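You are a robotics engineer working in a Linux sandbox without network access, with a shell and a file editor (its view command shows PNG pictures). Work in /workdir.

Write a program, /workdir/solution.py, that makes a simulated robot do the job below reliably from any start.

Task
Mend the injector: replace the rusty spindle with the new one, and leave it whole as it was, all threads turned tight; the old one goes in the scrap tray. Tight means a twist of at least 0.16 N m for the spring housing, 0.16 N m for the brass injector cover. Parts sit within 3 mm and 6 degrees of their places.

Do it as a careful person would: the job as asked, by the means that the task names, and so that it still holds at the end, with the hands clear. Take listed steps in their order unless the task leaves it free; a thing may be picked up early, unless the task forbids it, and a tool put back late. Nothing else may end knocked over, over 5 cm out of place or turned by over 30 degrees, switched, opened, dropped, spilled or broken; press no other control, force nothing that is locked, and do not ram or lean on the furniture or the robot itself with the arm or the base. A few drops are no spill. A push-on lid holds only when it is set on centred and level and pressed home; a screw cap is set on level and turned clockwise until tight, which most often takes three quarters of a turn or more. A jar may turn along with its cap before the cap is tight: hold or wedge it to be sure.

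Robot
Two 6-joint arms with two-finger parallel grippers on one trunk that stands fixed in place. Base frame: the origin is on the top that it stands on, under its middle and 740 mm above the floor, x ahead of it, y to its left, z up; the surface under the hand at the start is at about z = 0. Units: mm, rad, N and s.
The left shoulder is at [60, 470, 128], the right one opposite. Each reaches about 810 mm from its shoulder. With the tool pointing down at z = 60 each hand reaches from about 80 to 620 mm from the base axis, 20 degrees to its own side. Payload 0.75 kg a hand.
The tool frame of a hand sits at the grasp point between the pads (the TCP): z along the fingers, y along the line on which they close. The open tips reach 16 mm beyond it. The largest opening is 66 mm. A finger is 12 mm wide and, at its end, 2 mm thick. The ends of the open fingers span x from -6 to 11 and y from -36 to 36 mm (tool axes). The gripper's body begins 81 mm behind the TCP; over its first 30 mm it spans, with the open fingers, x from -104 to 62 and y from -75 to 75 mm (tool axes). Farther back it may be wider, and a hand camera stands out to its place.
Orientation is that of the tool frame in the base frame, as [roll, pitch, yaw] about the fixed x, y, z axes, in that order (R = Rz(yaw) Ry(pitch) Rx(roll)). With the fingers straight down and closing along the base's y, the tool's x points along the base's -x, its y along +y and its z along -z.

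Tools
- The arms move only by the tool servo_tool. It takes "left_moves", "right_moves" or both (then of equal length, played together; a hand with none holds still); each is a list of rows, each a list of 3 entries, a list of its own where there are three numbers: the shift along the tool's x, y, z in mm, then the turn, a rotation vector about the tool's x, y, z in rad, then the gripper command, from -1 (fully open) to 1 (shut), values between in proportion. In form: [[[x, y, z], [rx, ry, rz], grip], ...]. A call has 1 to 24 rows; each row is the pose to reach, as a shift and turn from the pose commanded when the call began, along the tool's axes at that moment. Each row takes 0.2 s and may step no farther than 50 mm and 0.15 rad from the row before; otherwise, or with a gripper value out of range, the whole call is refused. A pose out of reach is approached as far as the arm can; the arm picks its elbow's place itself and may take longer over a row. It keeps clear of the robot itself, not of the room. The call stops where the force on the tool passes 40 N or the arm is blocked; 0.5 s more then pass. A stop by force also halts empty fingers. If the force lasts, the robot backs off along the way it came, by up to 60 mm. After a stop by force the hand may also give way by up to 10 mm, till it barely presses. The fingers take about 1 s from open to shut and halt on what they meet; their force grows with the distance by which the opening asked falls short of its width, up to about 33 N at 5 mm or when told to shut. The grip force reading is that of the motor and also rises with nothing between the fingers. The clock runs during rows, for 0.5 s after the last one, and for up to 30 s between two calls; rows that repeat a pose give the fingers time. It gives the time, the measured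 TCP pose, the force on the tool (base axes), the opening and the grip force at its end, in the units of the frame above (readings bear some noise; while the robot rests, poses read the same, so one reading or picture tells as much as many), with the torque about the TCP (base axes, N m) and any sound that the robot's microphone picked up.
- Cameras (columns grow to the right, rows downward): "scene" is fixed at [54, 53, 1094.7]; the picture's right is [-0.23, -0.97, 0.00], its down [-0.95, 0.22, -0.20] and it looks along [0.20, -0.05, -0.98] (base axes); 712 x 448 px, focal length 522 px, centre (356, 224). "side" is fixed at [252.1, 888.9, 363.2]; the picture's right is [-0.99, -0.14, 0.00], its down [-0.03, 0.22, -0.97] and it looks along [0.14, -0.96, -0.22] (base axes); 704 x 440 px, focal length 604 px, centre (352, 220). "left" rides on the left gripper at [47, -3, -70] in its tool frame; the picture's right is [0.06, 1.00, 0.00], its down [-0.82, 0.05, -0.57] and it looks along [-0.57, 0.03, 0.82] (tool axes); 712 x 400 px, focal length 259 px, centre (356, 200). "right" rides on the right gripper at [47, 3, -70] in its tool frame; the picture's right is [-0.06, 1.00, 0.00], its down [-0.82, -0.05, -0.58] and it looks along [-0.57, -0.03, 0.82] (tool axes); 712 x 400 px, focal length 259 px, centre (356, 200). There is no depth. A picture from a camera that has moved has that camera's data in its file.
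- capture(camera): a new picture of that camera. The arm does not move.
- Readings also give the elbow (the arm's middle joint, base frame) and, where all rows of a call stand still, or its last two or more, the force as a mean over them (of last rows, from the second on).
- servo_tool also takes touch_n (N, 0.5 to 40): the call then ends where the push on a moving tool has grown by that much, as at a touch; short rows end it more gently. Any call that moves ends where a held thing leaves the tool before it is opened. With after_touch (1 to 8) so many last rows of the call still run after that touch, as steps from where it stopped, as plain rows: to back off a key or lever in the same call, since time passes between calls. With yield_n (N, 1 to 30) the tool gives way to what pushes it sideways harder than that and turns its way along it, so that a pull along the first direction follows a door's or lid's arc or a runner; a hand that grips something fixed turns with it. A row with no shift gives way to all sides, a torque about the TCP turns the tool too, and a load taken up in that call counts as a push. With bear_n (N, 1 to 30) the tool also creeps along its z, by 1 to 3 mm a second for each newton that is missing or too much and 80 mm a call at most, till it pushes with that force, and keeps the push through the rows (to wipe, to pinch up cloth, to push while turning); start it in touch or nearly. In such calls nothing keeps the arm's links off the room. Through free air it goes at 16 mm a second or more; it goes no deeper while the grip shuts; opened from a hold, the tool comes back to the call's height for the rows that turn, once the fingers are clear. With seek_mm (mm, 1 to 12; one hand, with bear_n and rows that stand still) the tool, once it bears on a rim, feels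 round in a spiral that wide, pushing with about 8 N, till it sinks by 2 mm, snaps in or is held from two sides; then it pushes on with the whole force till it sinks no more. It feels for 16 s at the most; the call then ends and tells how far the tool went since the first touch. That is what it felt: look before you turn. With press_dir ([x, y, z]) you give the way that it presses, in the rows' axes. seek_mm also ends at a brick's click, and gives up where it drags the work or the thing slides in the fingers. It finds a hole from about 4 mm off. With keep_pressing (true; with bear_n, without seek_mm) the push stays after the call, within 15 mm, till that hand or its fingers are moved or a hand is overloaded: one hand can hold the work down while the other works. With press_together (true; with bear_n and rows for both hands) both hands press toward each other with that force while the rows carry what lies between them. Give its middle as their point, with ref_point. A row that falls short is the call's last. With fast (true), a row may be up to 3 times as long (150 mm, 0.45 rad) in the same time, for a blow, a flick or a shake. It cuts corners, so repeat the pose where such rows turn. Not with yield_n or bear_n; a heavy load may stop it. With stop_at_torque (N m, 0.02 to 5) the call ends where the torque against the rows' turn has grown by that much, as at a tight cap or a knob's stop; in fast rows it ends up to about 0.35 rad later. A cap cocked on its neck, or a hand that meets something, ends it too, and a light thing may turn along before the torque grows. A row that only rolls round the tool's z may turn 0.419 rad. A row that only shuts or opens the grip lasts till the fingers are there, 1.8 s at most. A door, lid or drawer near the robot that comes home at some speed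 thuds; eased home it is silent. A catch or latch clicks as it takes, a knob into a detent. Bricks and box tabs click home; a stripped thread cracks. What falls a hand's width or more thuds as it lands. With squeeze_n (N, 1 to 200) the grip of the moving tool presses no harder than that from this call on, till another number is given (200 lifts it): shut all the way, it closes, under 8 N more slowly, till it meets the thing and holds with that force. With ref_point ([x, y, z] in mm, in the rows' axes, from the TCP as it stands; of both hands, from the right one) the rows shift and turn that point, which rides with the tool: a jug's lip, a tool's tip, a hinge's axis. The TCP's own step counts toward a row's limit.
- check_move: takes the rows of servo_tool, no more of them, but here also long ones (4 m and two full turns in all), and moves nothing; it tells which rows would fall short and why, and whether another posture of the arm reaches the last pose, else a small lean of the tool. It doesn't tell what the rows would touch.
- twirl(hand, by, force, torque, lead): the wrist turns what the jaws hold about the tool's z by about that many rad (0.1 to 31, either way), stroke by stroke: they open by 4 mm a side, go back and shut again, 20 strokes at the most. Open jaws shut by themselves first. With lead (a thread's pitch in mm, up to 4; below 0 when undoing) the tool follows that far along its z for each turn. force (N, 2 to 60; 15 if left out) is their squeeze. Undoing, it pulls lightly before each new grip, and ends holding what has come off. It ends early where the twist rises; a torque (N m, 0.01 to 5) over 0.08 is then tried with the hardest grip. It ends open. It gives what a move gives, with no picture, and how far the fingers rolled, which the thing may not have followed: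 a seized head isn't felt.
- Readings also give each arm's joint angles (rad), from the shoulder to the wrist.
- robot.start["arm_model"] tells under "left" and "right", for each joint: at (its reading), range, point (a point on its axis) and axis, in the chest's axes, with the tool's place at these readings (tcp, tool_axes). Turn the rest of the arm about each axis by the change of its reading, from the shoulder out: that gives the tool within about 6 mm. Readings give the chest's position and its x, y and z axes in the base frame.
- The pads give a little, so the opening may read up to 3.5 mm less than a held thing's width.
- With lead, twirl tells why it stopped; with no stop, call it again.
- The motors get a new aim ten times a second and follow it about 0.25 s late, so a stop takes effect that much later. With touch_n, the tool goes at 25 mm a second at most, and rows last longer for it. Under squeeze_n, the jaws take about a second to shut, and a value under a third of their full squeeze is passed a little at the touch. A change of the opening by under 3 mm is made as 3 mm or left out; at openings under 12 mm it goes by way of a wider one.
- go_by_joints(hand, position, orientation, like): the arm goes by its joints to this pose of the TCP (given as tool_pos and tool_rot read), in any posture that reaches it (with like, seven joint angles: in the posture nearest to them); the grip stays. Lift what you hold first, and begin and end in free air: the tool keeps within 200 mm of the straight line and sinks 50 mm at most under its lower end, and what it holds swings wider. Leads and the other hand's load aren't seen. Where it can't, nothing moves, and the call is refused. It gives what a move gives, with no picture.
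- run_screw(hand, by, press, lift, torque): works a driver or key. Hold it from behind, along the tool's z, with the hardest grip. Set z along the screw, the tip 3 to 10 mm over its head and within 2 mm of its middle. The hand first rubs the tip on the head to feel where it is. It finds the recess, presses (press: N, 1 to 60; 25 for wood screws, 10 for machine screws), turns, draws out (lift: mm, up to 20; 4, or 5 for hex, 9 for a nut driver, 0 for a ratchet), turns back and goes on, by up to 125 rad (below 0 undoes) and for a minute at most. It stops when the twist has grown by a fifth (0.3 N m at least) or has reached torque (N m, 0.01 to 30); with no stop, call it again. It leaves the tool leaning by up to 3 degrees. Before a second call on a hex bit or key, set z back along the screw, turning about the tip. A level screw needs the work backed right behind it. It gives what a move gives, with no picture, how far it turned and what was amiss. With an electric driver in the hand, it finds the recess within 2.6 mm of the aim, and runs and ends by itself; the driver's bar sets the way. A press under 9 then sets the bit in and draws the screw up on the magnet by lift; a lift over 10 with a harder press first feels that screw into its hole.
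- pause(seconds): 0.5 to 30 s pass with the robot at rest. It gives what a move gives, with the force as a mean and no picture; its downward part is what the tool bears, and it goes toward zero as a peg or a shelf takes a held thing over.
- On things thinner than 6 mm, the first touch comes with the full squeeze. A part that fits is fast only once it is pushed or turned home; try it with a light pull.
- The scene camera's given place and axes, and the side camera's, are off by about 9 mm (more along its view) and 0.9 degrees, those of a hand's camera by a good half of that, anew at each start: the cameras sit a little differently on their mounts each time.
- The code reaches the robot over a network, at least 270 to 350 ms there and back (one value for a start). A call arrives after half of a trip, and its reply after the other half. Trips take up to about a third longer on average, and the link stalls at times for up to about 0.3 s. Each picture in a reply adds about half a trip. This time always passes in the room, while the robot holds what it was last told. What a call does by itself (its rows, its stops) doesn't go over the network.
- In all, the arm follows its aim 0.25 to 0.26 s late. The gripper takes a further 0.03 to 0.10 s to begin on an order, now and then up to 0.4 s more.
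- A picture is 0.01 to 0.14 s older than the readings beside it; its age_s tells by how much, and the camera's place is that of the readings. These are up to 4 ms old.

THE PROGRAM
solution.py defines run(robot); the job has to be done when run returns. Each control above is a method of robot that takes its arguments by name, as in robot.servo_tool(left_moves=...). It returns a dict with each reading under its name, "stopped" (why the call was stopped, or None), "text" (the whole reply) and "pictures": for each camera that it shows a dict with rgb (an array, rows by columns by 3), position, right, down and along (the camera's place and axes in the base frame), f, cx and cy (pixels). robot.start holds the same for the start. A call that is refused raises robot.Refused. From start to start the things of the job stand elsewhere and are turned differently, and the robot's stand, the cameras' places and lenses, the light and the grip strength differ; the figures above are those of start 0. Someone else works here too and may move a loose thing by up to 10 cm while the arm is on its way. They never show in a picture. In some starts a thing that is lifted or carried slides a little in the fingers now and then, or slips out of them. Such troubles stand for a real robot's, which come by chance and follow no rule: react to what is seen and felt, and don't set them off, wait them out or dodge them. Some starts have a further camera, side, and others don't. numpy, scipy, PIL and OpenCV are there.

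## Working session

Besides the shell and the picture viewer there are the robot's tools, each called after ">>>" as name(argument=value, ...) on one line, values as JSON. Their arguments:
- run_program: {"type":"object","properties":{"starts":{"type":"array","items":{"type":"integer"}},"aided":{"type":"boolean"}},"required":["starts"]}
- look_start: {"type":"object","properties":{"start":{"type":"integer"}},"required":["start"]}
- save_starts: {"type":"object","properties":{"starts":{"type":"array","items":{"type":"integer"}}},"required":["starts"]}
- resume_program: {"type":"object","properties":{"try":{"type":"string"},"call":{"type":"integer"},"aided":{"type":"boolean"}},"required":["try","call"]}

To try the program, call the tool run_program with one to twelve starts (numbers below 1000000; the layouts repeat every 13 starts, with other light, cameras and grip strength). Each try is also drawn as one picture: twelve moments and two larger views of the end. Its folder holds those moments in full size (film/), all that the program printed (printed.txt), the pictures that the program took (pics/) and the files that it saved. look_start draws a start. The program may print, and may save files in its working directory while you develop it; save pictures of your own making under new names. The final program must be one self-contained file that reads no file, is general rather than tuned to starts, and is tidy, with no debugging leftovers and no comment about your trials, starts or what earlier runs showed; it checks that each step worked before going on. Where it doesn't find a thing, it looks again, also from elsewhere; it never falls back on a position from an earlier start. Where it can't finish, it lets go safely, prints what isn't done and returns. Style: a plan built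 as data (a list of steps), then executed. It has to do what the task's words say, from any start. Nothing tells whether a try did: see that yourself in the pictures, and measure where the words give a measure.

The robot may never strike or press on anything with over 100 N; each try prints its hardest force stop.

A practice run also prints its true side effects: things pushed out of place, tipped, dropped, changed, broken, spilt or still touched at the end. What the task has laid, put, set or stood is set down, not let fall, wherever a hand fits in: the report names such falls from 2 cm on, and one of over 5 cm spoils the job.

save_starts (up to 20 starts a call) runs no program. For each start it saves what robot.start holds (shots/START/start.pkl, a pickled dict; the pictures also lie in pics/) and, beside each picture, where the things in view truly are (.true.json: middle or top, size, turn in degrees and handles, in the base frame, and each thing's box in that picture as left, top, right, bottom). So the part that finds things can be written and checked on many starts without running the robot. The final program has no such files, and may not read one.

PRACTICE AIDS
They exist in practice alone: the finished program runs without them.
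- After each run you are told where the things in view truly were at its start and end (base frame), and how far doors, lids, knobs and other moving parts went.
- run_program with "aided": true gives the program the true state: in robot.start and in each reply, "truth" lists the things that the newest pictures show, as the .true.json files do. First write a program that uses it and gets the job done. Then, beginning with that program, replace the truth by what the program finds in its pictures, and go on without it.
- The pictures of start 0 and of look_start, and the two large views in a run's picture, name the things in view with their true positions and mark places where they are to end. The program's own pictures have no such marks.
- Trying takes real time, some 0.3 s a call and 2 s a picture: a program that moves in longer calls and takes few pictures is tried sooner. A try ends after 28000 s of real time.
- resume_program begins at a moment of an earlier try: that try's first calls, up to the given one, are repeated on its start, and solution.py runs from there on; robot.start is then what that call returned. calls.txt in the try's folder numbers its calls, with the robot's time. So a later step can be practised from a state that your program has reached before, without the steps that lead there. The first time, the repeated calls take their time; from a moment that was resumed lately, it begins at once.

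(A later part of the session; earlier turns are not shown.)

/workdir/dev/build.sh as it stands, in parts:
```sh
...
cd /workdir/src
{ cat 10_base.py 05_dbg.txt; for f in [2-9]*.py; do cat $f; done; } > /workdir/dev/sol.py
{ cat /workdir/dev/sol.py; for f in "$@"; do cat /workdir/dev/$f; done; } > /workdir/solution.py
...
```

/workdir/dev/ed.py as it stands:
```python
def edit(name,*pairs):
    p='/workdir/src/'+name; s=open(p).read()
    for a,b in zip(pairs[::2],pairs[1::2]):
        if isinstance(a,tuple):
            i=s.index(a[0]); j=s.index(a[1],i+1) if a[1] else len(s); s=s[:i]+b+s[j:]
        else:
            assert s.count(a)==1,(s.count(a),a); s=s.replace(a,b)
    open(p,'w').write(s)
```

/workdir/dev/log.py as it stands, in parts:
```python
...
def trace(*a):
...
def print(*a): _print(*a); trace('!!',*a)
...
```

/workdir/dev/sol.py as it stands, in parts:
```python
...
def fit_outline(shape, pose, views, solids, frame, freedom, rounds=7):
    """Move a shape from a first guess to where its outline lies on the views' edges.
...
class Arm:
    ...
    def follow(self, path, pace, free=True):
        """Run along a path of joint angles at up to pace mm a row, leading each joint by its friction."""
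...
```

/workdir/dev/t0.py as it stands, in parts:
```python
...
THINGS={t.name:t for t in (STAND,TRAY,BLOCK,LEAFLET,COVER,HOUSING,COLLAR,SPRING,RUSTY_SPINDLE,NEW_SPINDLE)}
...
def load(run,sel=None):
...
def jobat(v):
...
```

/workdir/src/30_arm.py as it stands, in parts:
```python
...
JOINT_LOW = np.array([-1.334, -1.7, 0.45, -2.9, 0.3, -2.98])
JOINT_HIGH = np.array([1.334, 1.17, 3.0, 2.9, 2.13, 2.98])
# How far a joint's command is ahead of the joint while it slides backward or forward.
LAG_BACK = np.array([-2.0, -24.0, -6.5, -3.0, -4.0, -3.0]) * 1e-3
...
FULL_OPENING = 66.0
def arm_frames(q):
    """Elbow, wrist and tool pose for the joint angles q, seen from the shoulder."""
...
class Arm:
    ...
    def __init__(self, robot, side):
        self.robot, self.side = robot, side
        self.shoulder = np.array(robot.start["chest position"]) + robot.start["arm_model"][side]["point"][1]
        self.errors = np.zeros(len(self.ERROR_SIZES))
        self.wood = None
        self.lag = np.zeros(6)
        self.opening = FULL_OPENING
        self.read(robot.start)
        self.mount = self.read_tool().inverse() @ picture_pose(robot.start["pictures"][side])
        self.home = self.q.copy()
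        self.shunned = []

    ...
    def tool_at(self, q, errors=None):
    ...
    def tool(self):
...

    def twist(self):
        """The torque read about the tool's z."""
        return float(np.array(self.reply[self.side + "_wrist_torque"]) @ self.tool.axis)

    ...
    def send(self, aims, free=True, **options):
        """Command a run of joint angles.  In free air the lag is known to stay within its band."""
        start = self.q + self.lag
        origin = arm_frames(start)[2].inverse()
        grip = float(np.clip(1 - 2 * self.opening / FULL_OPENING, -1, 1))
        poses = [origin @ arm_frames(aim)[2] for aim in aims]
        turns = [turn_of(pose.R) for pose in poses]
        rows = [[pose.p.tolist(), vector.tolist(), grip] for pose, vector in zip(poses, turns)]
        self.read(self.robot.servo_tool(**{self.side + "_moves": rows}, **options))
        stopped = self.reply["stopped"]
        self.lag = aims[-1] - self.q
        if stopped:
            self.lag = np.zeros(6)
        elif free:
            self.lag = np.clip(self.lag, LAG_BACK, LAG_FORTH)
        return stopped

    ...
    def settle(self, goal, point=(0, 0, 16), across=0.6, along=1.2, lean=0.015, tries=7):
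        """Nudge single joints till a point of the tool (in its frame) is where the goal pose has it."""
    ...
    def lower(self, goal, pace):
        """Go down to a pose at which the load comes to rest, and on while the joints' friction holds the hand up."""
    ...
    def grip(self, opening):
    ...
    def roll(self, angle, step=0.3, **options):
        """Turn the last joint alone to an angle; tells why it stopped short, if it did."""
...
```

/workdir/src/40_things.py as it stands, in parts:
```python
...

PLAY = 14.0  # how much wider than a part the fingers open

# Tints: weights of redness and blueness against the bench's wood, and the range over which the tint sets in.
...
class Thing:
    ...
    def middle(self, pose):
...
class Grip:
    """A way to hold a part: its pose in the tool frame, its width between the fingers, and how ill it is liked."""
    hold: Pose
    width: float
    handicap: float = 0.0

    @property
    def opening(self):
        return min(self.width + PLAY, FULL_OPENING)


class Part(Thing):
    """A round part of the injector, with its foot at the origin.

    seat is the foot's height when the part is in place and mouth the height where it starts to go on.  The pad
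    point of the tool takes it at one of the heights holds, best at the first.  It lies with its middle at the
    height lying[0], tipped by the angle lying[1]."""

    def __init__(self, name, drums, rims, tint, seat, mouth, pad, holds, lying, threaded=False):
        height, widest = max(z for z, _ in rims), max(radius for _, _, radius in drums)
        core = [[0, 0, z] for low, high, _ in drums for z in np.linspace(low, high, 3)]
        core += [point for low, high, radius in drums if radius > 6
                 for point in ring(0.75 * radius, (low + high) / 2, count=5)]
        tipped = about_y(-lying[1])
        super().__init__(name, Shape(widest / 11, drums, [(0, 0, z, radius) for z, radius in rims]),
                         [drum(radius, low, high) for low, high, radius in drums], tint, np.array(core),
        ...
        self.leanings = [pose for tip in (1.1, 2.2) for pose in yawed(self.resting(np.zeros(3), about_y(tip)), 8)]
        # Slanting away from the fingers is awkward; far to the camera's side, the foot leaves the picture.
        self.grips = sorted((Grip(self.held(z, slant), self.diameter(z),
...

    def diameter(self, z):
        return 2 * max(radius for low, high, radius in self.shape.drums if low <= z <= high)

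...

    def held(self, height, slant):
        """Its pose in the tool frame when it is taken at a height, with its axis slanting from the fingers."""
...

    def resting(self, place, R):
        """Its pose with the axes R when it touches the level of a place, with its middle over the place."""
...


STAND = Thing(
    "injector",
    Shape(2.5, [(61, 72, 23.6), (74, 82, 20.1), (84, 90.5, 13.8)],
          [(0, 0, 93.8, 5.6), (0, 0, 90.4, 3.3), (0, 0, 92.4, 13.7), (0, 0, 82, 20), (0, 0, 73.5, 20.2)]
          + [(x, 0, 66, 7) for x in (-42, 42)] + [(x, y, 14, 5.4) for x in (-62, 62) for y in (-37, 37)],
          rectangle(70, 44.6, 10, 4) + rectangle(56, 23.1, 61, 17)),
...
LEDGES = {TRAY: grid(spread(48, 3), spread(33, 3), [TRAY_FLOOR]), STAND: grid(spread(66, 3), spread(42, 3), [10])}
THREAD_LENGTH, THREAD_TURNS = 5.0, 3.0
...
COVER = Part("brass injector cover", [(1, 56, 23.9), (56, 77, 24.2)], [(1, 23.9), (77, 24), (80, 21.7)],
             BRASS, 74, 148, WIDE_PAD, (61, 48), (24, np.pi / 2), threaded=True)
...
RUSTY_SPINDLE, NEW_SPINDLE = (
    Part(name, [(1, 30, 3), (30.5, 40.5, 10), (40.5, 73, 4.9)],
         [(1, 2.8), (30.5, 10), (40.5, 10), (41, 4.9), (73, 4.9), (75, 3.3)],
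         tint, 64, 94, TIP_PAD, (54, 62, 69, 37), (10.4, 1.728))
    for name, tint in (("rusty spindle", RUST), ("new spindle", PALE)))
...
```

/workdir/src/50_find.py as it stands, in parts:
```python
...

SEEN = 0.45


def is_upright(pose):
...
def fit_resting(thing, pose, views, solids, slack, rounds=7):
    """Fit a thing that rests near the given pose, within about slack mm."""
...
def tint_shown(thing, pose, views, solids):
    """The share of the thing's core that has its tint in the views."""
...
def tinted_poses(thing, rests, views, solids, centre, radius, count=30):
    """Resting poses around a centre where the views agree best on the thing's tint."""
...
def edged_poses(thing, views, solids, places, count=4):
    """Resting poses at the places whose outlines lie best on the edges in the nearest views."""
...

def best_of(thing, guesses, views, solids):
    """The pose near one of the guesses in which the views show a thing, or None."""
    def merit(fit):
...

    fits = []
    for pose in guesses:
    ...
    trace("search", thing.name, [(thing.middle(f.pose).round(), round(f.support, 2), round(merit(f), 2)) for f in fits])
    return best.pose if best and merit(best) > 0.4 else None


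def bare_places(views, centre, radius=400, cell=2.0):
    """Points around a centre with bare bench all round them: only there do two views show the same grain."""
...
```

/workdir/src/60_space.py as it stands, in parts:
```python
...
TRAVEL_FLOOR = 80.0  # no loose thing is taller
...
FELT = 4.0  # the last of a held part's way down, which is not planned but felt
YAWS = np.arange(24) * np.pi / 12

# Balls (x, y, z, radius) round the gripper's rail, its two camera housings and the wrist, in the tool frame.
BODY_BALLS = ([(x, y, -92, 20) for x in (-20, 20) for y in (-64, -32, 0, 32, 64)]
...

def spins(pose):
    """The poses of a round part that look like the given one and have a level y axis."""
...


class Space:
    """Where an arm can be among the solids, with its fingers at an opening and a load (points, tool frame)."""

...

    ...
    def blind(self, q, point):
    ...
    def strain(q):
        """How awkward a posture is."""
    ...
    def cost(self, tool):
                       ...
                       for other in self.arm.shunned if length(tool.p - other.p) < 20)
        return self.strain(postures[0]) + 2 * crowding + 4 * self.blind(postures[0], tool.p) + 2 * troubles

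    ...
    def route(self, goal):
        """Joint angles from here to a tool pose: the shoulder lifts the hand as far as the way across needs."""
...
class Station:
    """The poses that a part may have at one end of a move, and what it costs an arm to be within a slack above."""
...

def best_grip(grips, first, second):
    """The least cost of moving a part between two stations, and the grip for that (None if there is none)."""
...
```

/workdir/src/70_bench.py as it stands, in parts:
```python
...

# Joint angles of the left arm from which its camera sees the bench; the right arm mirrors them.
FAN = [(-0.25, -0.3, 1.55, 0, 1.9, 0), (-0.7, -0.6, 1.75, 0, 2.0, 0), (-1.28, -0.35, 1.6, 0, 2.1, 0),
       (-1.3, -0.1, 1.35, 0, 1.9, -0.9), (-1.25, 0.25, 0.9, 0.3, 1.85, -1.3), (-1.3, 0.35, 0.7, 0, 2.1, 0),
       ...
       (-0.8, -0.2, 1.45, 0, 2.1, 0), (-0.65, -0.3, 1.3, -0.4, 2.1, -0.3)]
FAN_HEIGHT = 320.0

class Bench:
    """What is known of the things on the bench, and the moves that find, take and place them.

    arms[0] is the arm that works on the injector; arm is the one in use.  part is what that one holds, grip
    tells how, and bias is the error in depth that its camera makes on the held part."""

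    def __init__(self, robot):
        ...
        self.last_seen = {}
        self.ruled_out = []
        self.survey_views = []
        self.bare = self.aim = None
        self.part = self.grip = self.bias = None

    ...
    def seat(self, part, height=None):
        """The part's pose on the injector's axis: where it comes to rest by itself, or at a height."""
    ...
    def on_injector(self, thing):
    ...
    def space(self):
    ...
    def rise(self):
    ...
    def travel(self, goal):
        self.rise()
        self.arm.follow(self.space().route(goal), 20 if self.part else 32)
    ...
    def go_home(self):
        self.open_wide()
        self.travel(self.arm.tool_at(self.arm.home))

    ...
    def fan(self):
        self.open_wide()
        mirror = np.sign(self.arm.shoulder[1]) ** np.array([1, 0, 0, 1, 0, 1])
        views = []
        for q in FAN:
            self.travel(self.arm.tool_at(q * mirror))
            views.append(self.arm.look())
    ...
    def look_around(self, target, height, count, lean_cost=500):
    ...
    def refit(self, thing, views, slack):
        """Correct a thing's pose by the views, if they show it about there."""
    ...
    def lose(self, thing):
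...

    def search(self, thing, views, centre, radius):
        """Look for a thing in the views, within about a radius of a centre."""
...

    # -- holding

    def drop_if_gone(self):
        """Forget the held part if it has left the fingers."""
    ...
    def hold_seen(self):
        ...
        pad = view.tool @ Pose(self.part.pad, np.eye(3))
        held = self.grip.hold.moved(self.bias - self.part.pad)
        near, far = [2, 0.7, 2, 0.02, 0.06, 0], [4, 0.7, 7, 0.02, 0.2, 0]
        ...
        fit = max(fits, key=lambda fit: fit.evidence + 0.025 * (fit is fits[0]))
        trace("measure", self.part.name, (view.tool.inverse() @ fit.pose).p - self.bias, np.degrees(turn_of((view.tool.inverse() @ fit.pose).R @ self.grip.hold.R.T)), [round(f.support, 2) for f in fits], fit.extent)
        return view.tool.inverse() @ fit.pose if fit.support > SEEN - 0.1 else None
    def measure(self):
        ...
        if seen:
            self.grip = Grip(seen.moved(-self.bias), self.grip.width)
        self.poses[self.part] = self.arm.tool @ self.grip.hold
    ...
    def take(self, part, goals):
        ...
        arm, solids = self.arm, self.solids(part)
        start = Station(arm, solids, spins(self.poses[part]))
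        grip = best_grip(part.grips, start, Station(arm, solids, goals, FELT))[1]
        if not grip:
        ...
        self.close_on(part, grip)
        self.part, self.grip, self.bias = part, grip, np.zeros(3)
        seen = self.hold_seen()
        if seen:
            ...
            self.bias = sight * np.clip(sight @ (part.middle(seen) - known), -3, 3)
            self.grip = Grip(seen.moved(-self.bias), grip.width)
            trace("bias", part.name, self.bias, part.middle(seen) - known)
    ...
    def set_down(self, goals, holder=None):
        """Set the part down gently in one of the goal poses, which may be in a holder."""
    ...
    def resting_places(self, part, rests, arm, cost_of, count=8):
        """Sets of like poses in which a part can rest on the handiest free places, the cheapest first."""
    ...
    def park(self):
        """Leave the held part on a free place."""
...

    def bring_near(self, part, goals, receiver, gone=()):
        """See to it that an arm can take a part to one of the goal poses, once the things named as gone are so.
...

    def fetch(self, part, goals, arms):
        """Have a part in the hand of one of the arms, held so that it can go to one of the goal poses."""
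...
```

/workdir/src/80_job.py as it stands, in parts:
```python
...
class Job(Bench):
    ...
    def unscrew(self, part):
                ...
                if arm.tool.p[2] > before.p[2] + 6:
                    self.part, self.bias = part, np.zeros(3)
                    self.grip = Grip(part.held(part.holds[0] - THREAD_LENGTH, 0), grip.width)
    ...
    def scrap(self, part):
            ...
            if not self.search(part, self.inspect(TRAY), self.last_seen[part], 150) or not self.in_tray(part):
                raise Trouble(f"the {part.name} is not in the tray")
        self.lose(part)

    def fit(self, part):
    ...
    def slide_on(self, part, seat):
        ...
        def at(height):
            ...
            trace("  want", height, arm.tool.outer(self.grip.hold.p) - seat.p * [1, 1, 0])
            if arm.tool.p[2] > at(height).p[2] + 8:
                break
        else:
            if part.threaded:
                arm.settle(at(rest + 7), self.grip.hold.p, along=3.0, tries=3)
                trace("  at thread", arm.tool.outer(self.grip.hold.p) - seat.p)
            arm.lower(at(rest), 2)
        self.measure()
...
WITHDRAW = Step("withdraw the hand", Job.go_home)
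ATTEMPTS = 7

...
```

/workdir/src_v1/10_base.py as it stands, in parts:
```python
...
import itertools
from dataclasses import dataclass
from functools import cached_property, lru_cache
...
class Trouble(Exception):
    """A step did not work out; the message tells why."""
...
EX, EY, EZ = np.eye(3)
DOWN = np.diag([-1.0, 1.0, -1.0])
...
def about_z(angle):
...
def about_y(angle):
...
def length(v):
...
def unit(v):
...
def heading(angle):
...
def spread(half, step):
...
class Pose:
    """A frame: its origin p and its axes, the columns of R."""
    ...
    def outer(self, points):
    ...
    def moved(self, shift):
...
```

```bash
cd /workdir && cp -r src src_v2 && cd dev && cat > e_tmp.py <<'EOF'
from ed import edit
edit('10_base.py','from dataclasses import dataclass','from dataclasses import dataclass, replace')
edit('30_arm.py',
'        self.home = self.q.copy()\n','',
'''        poses = [origin @ arm_frames(aim)[2] for aim in aims]
''',
'''        aims = np.clip(aims, JOINT_LOW - LEEWAY, JOINT_HIGH + LEEWAY)
        poses = [origin @ arm_frames(aim)[2] for aim in aims]
''',
'''# How far a joint's command is ahead''',
'''LEEWAY = np.array([0.002] + [0.06] * 5)  # how far a command may pass these limits
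# How far a joint's command is ahead''',
'''    def twist(self):''',
'''    def posture(self, q):
        """The tool pose for joint angles of the left arm; the right arm mirrors them."""
        return self.tool_at(q * np.sign(self.shoulder[1]) ** np.array([1, 0, 0, 1, 0, 1]))

    def twist(self):''')
edit('40_things.py',
'PLAY = 14.0  # how much wider than a part the fingers open\n','PLAY, TIGHT_PLAY = 14.0, 7.0  # how much wider than a part the fingers open\n',
('    """A way to hold a part: its pose','class Part('),
'''    """A way to hold a part: its pose in the tool frame, its width between the fingers, their opening round it, and
    how ill it is liked."""
    hold: Pose
    width: float
    opening: float
    handicap: float


''',
('        # Slanting away from the fingers','    def diameter'),
'''        self.grips = sorted(itertools.starmap(self.grip, itertools.product(holds, spread(2.55, 0.15), (PLAY, TIGHT_PLAY))),
                            key=lambda grip: grip.handicap)

''',
('    def held(self, height, slant):','    def resting'),
'''    def grip(self, height, slant, play):
        """The grip at a height, with the part's axis slanting from the fingers."""
        R, width = DOWN @ about_y(-slant), self.diameter(height)
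        end_on, foot_unseen = np.exp(-((slant - 0.55) / 0.33) ** 2), max(-slant - 0.9, 0)
        handicap = 2 * self.holds.index(height) + 4 * abs(slant) + 4 * end_on + 5 * foot_unseen + 1.5 * (PLAY - play)
        return Grip(Pose(self.pad - R[:, 2] * height, R), width, min(width + play, FULL_OPENING), handicap)

''',
'(54, 62, 69, 37)','(54, 62, 69, 37, 20, 8)')
edit('50_find.py',
('def best_of(thing','    fits = []'),
'''def merit_of(thing, fit, views, solids):
    return fit.evidence * min(1.0, 0.4 + 3 * tint_shown(thing, fit.pose, views, solids))


def best_of(thing, guesses, views, solids, least=LIKELY):
    """The pose near one of the guesses in which the views show a thing, or None."""
    def merit(fit):
        return merit_of(thing, fit, views, solids)

''',
'merit(best) > 0.4 else','merit(best) > least else',
'SEEN = 0.45\n','LIKELY, SEEN, CERTAIN = 0.38, 0.45, 0.6  # how much of an outline has to lie on edges\n')
edit('60_space.py',
('def spins(pose):','class Space:'),
'''def spins(pose, rolls=(0,)):
    """Poses of a round part that look like the given one.  Where it lies, their y axes are level but for a roll."""
    if is_upright(pose):
        return [Pose(pose.p, about_z(yaw)) for yaw in YAWS]
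    side = unit(np.cross(EZ, pose.axis))
    return [Pose(pose.p, np.c_[np.cross(y, pose.axis), y, pose.axis] @ about_z(roll))
            for y in (side, -side) for roll in rolls]


''',
'YAWS = np.arange(24) * np.pi / 12\n','YAWS = np.arange(24) * np.pi / 12\nROLLS = spread(0.4, 0.2)\n',
'return self.strain(postures[0]) + 2 * crowding + 4 * self.blind(postures[0], tool.p) + 2 * troubles',
'''return (self.strain(postures[0]) + 20 * abs(tool.R[2, 1]) + 2 * crowding + 4 * self.blind(postures[0], tool.p)
                + 2 * troubles)''')
edit('70_bench.py',
'# Joint angles of the left arm from which its camera sees the bench; the right arm mirrors them.\nFAN','# Joint angles from which the hand camera sees the bench, and those of an idle arm.\nFAN',
'FAN_HEIGHT = 320.0','IDLE = (0, -0.45, 1.5, 0, 2.0, 0)\nFAN_HEIGHT = 320.0',
'''part is what that one holds, grip
    tells how, and bias is the error in depth that its camera makes on the held part."""''',
'''part is what that one holds, grip
    tells how, first_hold is how it was taken, and bias is the error in depth that the camera makes on it."""''',
'        self.ruled_out = []\n','',
'self.part = self.grip = self.bias = None','self.part = self.grip = self.first_hold = self.bias = None',
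'self.travel(self.arm.tool_at(self.arm.home))','self.travel(self.arm.posture(IDLE))',
('        mirror = np.sign','        views = []'),'',
'self.travel(self.arm.tool_at(q * mirror))','self.travel(self.arm.posture(q))',
('    def search(self, thing','    # -- holding'),
'''    def search(self, thing, views, centre, radius, ruled_out=(), least=LIKELY):
        """Look for a thing in the views, within about a radius of a centre."""
        if not views:
            return False
        solids = self.solids(thing)
        guesses = tinted_poses(thing, thing.rests, views, solids, centre, radius)
        if thing in self.last_seen and isinstance(thing, Part):
            guesses.append(self.seat(thing))
            for holder in filter(self.poses.get, LEDGES):
                places = self.poses[holder].outer(LEDGES[holder])
                guesses += edged_poses(thing, views, self.solids(thing, holder), places)
        guesses = [pose for pose in guesses if all(length(thing.middle(pose) - place) > 12 for place in ruled_out)]
        pose = best_of(thing, guesses, views, solids, least)
        if pose:
            self.poses[thing] = pose
        return pose is not None

    def look_closely(self, thing):
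        pose = self.poses[thing]
        top = pose.outer(np.vstack(thing.pieces)).max(0)[2]
        return self.look_around(np.r_[thing.middle(pose)[:2], top], max(top + 22, TRAVEL_FLOOR + 20), 3)

    def sweeps(self, centre):
        """New views from ever farther round a centre, each lot with the radius that it covers."""
        yield self.look_around(centre, 170, 4, 100), 170
        yield [view for yaw in YAWS[::4] for view in self.look_around(centre + 150 * heading(yaw), 170, 2, 200)], 380
        for arm in [self.arm] if self.part else self.arms:
            self.use(arm)
            yield self.fan(), 650

    def find(self, thing):
        """Unless its place is known, look for a thing from where it was last seen, and check it from close by."""
        if thing in self.poses:
            return
        centre = np.r_[self.last_seen.get(thing, self.poses[STAND].p)[:2], 0]
        views, ruled_out = [], []
        for more, radius in self.sweeps(centre):
            views += more
            unchecked = []
            for _ in range(3):
                if not self.search(thing, views, centre, radius, ruled_out + unchecked):
                    break
                close = self.look_closely(thing)
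                if self.search(thing, close, thing.middle(self.poses[thing]), 70, least=SEEN):
                    return
                (ruled_out if close else unchecked).append(thing.middle(self.poses.pop(thing)))
        raise Trouble(f"the {thing.name} is nowhere to be seen")

    def notice(self, views):
        """Follow the loose things that the views show to have been moved."""
        for thing, pose in list(self.poses.items()):
            if thing not in (STAND, self.part) and not self.on_injector(thing):
                fit = fit_resting(thing, pose, views, self.solids(thing), 2, rounds=3)
                trace("notice", thing.name, fit.support, fit.extent)
                if fit.extent > 100 and fit.support < SEEN - 0.1:
                    self.search(thing, views, thing.middle(pose), 140 + thing.height, least=CERTAIN)

    def inspect(self, thing):
        """Make sure from close by that a thing is where it is thought to be; gives the views."""
        views = self.look_closely(thing)
        if not views or not self.refit(thing, views, 3):
            self.lose(thing)
            raise Trouble(f"the {thing.name} is not where it was")
        self.notice(views)
        return views

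''',
'''    def drop_if_gone(self):''',
'''    def hold(self, part, grip):
        self.part, self.grip, self.first_hold, self.bias = part, grip, grip.hold, np.zeros(3)

    def drop_if_gone(self):''',
('        held = self.grip.hold.moved(self.bias - self.part.pad)','        trace("measure"'),
'''
        def fitted(hold, pivot, freedom=(2, 0.7, 2, 0.02, 0.06, 0)):
            guess = pad @ Pose(np.zeros(3), about_y(pivot)) @ hold.moved(self.bias - self.part.pad)
            return fit_outline(self.part.shape, guess, [view], solids, pad, freedom)

        kept = fitted(self.grip.hold, 0)
        slid = [fitted(self.grip.hold, -0.12), fitted(self.grip.hold, 0.12), fitted(self.first_hold, 0),
                fitted(self.grip.hold, 0, (4, 0.7, 7, 0.02, 0.2, 0))]
        fit = max((fit for fit in slid if fit.support > kept.support + 0.04 and fit.evidence > kept.evidence + 0.025),
                  key=lambda fit: fit.evidence, default=kept)
''',
'for f in fits], fit.extent','for f in [kept] + slid], fit.extent',
'self.grip = Grip(seen.moved(-self.bias), self.grip.width)','self.grip = replace(self.grip, hold=seen.moved(-self.bias))',
'        self.part, self.grip, self.bias = part, grip, np.zeros(3)\n        seen','        self.hold(part, grip)\n        seen',
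'self.grip = Grip(seen.moved(-self.bias), grip.width)','self.grip = replace(grip, hold=seen.moved(-self.bias))',
'start = Station(arm, solids, spins(self.poses[part]))\n        grip =','start = Station(arm, solids, spins(self.poses[part], ROLLS))\n        grip =',
('    def bring_near(self','    def fetch('),
'''    def shift(self, part, onward):
        """Leave a loose part on another place, by either arm, if that can be done; onward is the later cost of a place."""
        solids = self.solids(part)
        for arm in self.arms:
            start = Station(arm, solids, spins(self.poses[part], ROLLS))
            grips = sorted(part.grips, key=lambda grip: grip.handicap + start.cost(grip))[:20]

            def both_moves(poses):
                cost = best_grip(grips, start, Station(arm, solids, poses, FELT))[0]
                return cost + onward(poses) if cost < np.inf else cost

            places = self.resting_places(part, part.rests[:part.stands_firm] + part.rests[1::2], self.arms[0], both_moves, 20)
            if places:
                trace("relay", part.name, arm.side, places[0][0].p, places[0][0].axis, both_moves(places[0]))
                self.use(arm)
                self.take(part, places[0])
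                self.set_down(places[0])
                return True
        return False

    def bring_near(self, part, goals, receiver, gone=()):
        """See to it that an arm can take a part to one of the goal poses, once the things named as gone are so.

        Where it cannot, the part is first laid down elsewhere, and a part that hems it in is moved before that."""
        if self.part:
            self.park()
        self.find(part)
        solids = self.solids(part, *gone)
        end = Station(receiver, solids, goals, FELT)

        def onward(poses):
            return best_grip(part.grips, end, Station(receiver, solids, poses))[0]

        if onward(spins(self.poses[part], ROLLS)) < np.inf or self.shift(part, onward):
            return
        gaps = {other: length(other.middle(pose) - part.middle(self.poses[part])) for other, pose in self.poses.items()
                if isinstance(other, Part) and other not in (part, RUSTY_SPINDLE) and not self.on_injector(other)}
        if any(gaps[other] < 120 and self.shift(other, lambda poses: 0) for other in sorted(gaps, key=gaps.get)):
            raise Trouble(f"the {part.name} was hemmed in")
        self.lose(part)
        raise Trouble(f"the {part.name} is out of reach")

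''')
edit('80_job.py',
('                    self.part, self.bias = part, np.zeros(3)','                    self.rise()'),
'''                    self.hold(part, replace(grip, hold=grip.hold.moved(-THREAD_LENGTH * EZ)))
''',
'''                raise Trouble(f"the {part.name} is not in the tray")
        self.lose(part)
''','''                raise Trouble(f"the {part.name} is not in the tray")
''',
('            if arm.tool.p[2] > at(height).p[2] + 8:','            arm.lower(at(rest), 2)'),
'''            if arm.tool.p[2] > at(height).p[2] + 8:
                break
            last = height < rest + 8
            arm.settle(at(height), self.grip.hold.p, across=0.6 if last and part.threaded else 1.4, along=4.0, lean=0.03, tries=3)
        else:
''',
'ATTEMPTS = 7','ATTEMPTS = 10')
EOF
python3 e_tmp.py && sed -i 's/j.grip=Grip(Pose(\*v.d\[.held.\]\[1:\]),v.w+1)/j.grip=Grip(Pose(*v.d["held"][1:]),v.w+1,v.w+15,0); j.first_hold=j.grip.hold; j.bias=np.zeros(3)/' t0.py && ./build.sh log.py && python3 - <<'EOF'
from t0 import *
g=COVER.grips[0]; print(g.hold, g.opening,g.handicap, [ (round(x.handicap,1)) for x in NEW_SPINDLE.grips[:12]], len(NEW_SPINDLE.grips))
print(replace(g,hold=g.hold.moved(-5*EZ)).hold.p, COVER.grip(61,0,14).hold.p)
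EOF
cat > t17.py <<'EOF'
from t0 import *
run,tag,name=sys.argv[1:4]; P=THINGS[name]
V=load(run); v=[x for x in V if P in x.poses][-1] if tag=='last' else [x for x in V if x.tag.startswith(tag)][0]
j=jobat(v); S=[x for x in V if x.tag.startswith('survey')]; j.bare=bare_places(S,j.poses[STAND].p); j.arms[0].errors=S[0].d['errors']
if len(sys.argv)>4:
    t=V[-1].truth[name]; off=j.poses[STAND].p*[1,1,0]-np.array(V[10].truth['brass injector cover']['centre'])*[1,1,0]
    j.poses[P]=eval(sys.argv[4])
print({t.name:p.p.round() for t,p in j.poses.items()})
def use(arm): j.arm=arm
def take(part,goals): j.cur=part
def sd(goals): j.poses[j.cur]=goals[0]
j.use,j.take,j.set_down=use,take,sd; j.find=lambda t:None
for k in range(3):
    t=time.time(); keep=j.poses[P]
    try: j.bring_near(P,spins(j.seat(P)),j.arms[0]); print('ok',time.time()-t); break
    except Trouble as e: print(e,time.time()-t); j.poses.setdefault(P,keep)
so=j.solids(P); c,g=best_grip(P.grips,Station(j.arms[0],so,spins(j.poses[P],ROLLS)),Station(j.arms[0],so,spins(j.seat(P)),FELT)); print(c,g)
EOF
python3 t17.py 023_start25 last "new spindle" "standing(374,317,0,np.radians(83))@P.rests[1]";python3 t17.py 023_start25 last "new spindle" "standing(374,317,0,np.radians(263))@P.rests[1]"; python3 t14.py 021_start12 2>&1 | tail -1
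```

```text
Pose(p=array([ 0.,  0., 64.]), R=array([[-1.,  0.,  0.],
       [ 0.,  1.,  0.],
       [ 0.,  0., -1.]])) 62.4 0.24870609608846517 [np.float64(0.2), np.float64(0.6), np.float64(1.2), np.float64(1.5), np.float64(1.8), np.float64(2.2), np.float64(2.4), np.float64(2.6), np.float64(3.0), np.float64(3.2), np.float64(3.5), np.float64(3.5)] 420
[ 0.  0. 59.] [ 0.  0. 64.]
{'leaflet': array([635., 283.,   0.]), 'scrap tray': array([433., -25.,   1.]), 'brass injector cover': array([343., 346.,  -0.]), 'injector': array([343., 197.,   1.]), 'spindle block': array([246.,  41.,   1.]), 'new spindle': array([379., 354.,  16.]), 'blue pressure spring': array([216., 226.,  -0.]), 'bronze spring collar': array([453., 296.,   0.]), 'spring housing': array([474., 216.,  -0.])}
{'leaflet': array([635., 283.,   0.]), 'scrap tray': array([433., -25.,   1.]), 'brass injector cover': array([343., 346.,  -0.]), 'injector': array([343., 197.,   1.]), 'spindle block': array([246.,  41.,   1.]), 'new spindle': array([369., 280.,  16.]), 'blue pressure spring': array([216., 226.,  -0.]), 'bronze spring collar': array([453., 296.,   0.]), 'spring housing': array([474., 216.,  -0.])}
021_start12 5.8s [474. 197.] c0.1 1.1s [334. 347.] c0.1 1.0s [454. 287.] c3.6 1.1s [214. 257.] c1.7 1.0s rusty 7.1 new 34.5Traceback (most recent call last):
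  File "/workdir/dev/t17.py", line 15, in <module>
    try: j.bring_near(P,spins(j.seat(P)),j.arms[0]); print('ok',time.time()-t); break
         ~~~~~~~~~~~~^^^^^^^^^^^^^^^^^^^^^^^^^^^^^^
  File "/workdir/dev/sol.py", line 1463, in bring_near
    self.park()
    ~~~~~~~~~^^
  File "/workdir/dev/sol.py", line 1434, in park
    self.set_down(self.parking(part, self.grip))
    ~~~~~~~~~~~~~^^^^^^^^^^^^^^^^^^^^^^^^^^^^^^^
  File "/workdir/dev/t17.py", line 11, in sd
    def sd(goals): j.poses[j.cur]=goals[0]
                           ^^^^^
AttributeError: 'Job' object has no attribute 'cur'
Traceback (most recent call last):
  File "/workdir/dev/t17.py", line 15, in <module>
    try: j.bring_near(P,spins(j.seat(P)),j.arms[0]); print('ok',time.time()-t); break
         ~~~~~~~~~~~~^^^^^^^^^^^^^^^^^^^^^^^^^^^^^^
  File "/workdir/dev/sol.py", line 1463, in bring_near
    self.park()
    ~~~~~~~~~^^
  File "/workdir/dev/sol.py", line 1434, in park
    self.set_down(self.parking(part, self.grip))
    ~~~~~~~~~~~~~^^^^^^^^^^^^^^^^^^^^^^^^^^^^^^^
  File "/workdir/dev/t17.py", line 11, in sd
    def sd(goals): j.poses[j.cur]=goals[0]
                           ^^^^^
AttributeError: 'Job' object has no attribute 'cur'
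```

```bash
cd /workdir/dev && sed -i 's/^def use(arm)/j.part=None\ndef use(arm)/' t17.py && python3 t17.py 023_start25 last "new spindle" "(j.search(P,V[96:100],np.array([374,317]),100),j.poses[P])[1]"
```

```text
search new spindle [(array([374., 317.,  10.]), 0.4, 0.39), (array([374., 319.,  11.]), 0.47, 0.46), (array([374., 317.,  11.]), 0.7, 0.68)]
{'leaflet': array([635., 283.,   0.]), 'scrap tray': array([433., -25.,   1.]), 'brass injector cover': array([343., 346.,  -0.]), 'injector': array([343., 197.,   1.]), 'spindle block': array([246.,  41.,   1.]), 'new spindle': array([381., 353.,  16.]), 'blue pressure spring': array([216., 226.,  -0.]), 'bronze spring collar': array([453., 296.,   0.]), 'spring housing': array([474., 216.,  -0.])}
ok 6.522053241729736
37.5838888712624 Grip(hold=Pose(p=array([56.83,  0.  ,  7.23]), R=array([[ 0.08,  0.  , -1.  ],
       [ 0.  ,  1.  ,  0.  ],
       [ 1.  ,  0.  ,  0.08]])), width=np.float64(9.8), opening=np.float64(16.8), handicap=np.float64(20.85))
```

```bash
cd /workdir/dev && cat > e_tmp.py <<'EOF'
from ed import edit
edit('60_space.py',
('def best_grip(',None),
'''def best_grip(grips, first, second, limit=np.inf):
    """The least cost under a limit of moving a part between two stations, and the grip for that."""
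    least, best = np.inf, None
    for grip in grips:
        if grip.handicap < limit and grip.handicap + first.cost(grip) < limit:
            cost = grip.handicap + first.cost(grip) + second.cost(grip)
            if cost < limit:
                least, limit, best = cost, cost, grip
    return least, best
''',
'ROLLS = spread(0.4, 0.2)\n','ROLLS = spread(0.4, 0.2)\nEASY = 23.0  # a move that costs more is better made in two\n')
edit('70_bench.py',
('        def onward(poses):','        gaps = {other'),
'''        direct = best_grip(part.grips, end, Station(receiver, solids, spins(self.poses[part], ROLLS)))[0]

        def onward(poses):
            return best_grip(part.grips, end, Station(receiver, solids, poses), min(direct - 5, 1.2 * EASY))[0]

        if direct < EASY or self.shift(part, onward) or direct < np.inf:
            return
''',
'''        end = Station(receiver, solids, goals, FELT)

''','''        end = Station(receiver, solids, goals, FELT)
''',
'Where it cannot, the part is first','Where that is hard, the part is first')
EOF
python3 e_tmp.py && cat > drop.py <<'EOF'

# ---- forced drops
_travel=Bench.travel; _DROP={}
def _tr(self,goal):
    if 'rng' not in _DROP: _DROP['rng']=np.random.default_rng(int(abs(self.arm.robot.start['pictures']['scene']['position'][0])*1000)+int(self.arm.robot.start['pictures']['scene']['rgb'].sum())+_SEED)
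    rng=_DROP['rng']; key=(_TAG[0])
    if self.part and key not in _DROP and self.aim is not None and length(goal.p[:2]-self.aim.p[:2])<1:
        _DROP[key]=1
        if rng.random()<_P:
            self.rise(); path=self.space().route(goal); k=int(rng.integers(1,len(path)))
            self.arm.follow(path[:k],20)
            trace('   ~DROP',self.part.name,self.arm.tool.p)
            self.arm.grip(self.grip.width+12); self.arm.opening=0
            raise Trouble('forced drop')
    return _travel(self,goal)
Bench.travel=_tr
_P=0.3; _SEED=0
EOF
./build.sh log.py drop.py && python3 t17.py 023_start25 last "new spindle" "(j.search(P,V[96:100],np.array([374,317]),100),j.poses[P])[1]" | cut -c1-200; python3 t17.py 021_start12 lay "new spindle" | cut -c1-200
```

```text
search new spindle [(array([374., 317.,  10.]), 0.4, 0.39), (array([374., 319.,  11.]), 0.47, 0.46), (array([374., 317.,  11.]), 0.7, 0.68)]
{'leaflet': array([635., 283.,   0.]), 'scrap tray': array([433., -25.,   1.]), 'brass injector cover': array([343., 346.,  -0.]), 'injector': array([343., 197.,   1.]), 'spindle block': array([246., 
relay new spindle left [505.38 135.1   16.27] [-0.86 -0.49 -0.16] 51.20
ok 21.696680545806885
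14.078346499302196 Grip(hold=Pose(p=array([-49.69,   0.  ,  23.33]), R=array([[-0.22,  0.  ,  0.98],
       [ 0.  ,  1.  ,  0.  ],
       [-0.98,  0.  , -0.22]])), width=np.float64(9.8), opening=np.float64(23.8), handicap=np.float64(5.4112132745999375))
{'leaflet': array([636., 283.,   1.]), 'scrap tray': array([433., -25.,   0.]), 'brass injector cover': array([344., 197.,  74.]), 'injector': array([344., 197.,   1.]), 'spindle block': array([247., 
the new spindle is out of reach 37.72151207923889
the new spindle is out of reach 33.6974720954895
the new spindle is out of reach 33.27821373939514
inf None
```

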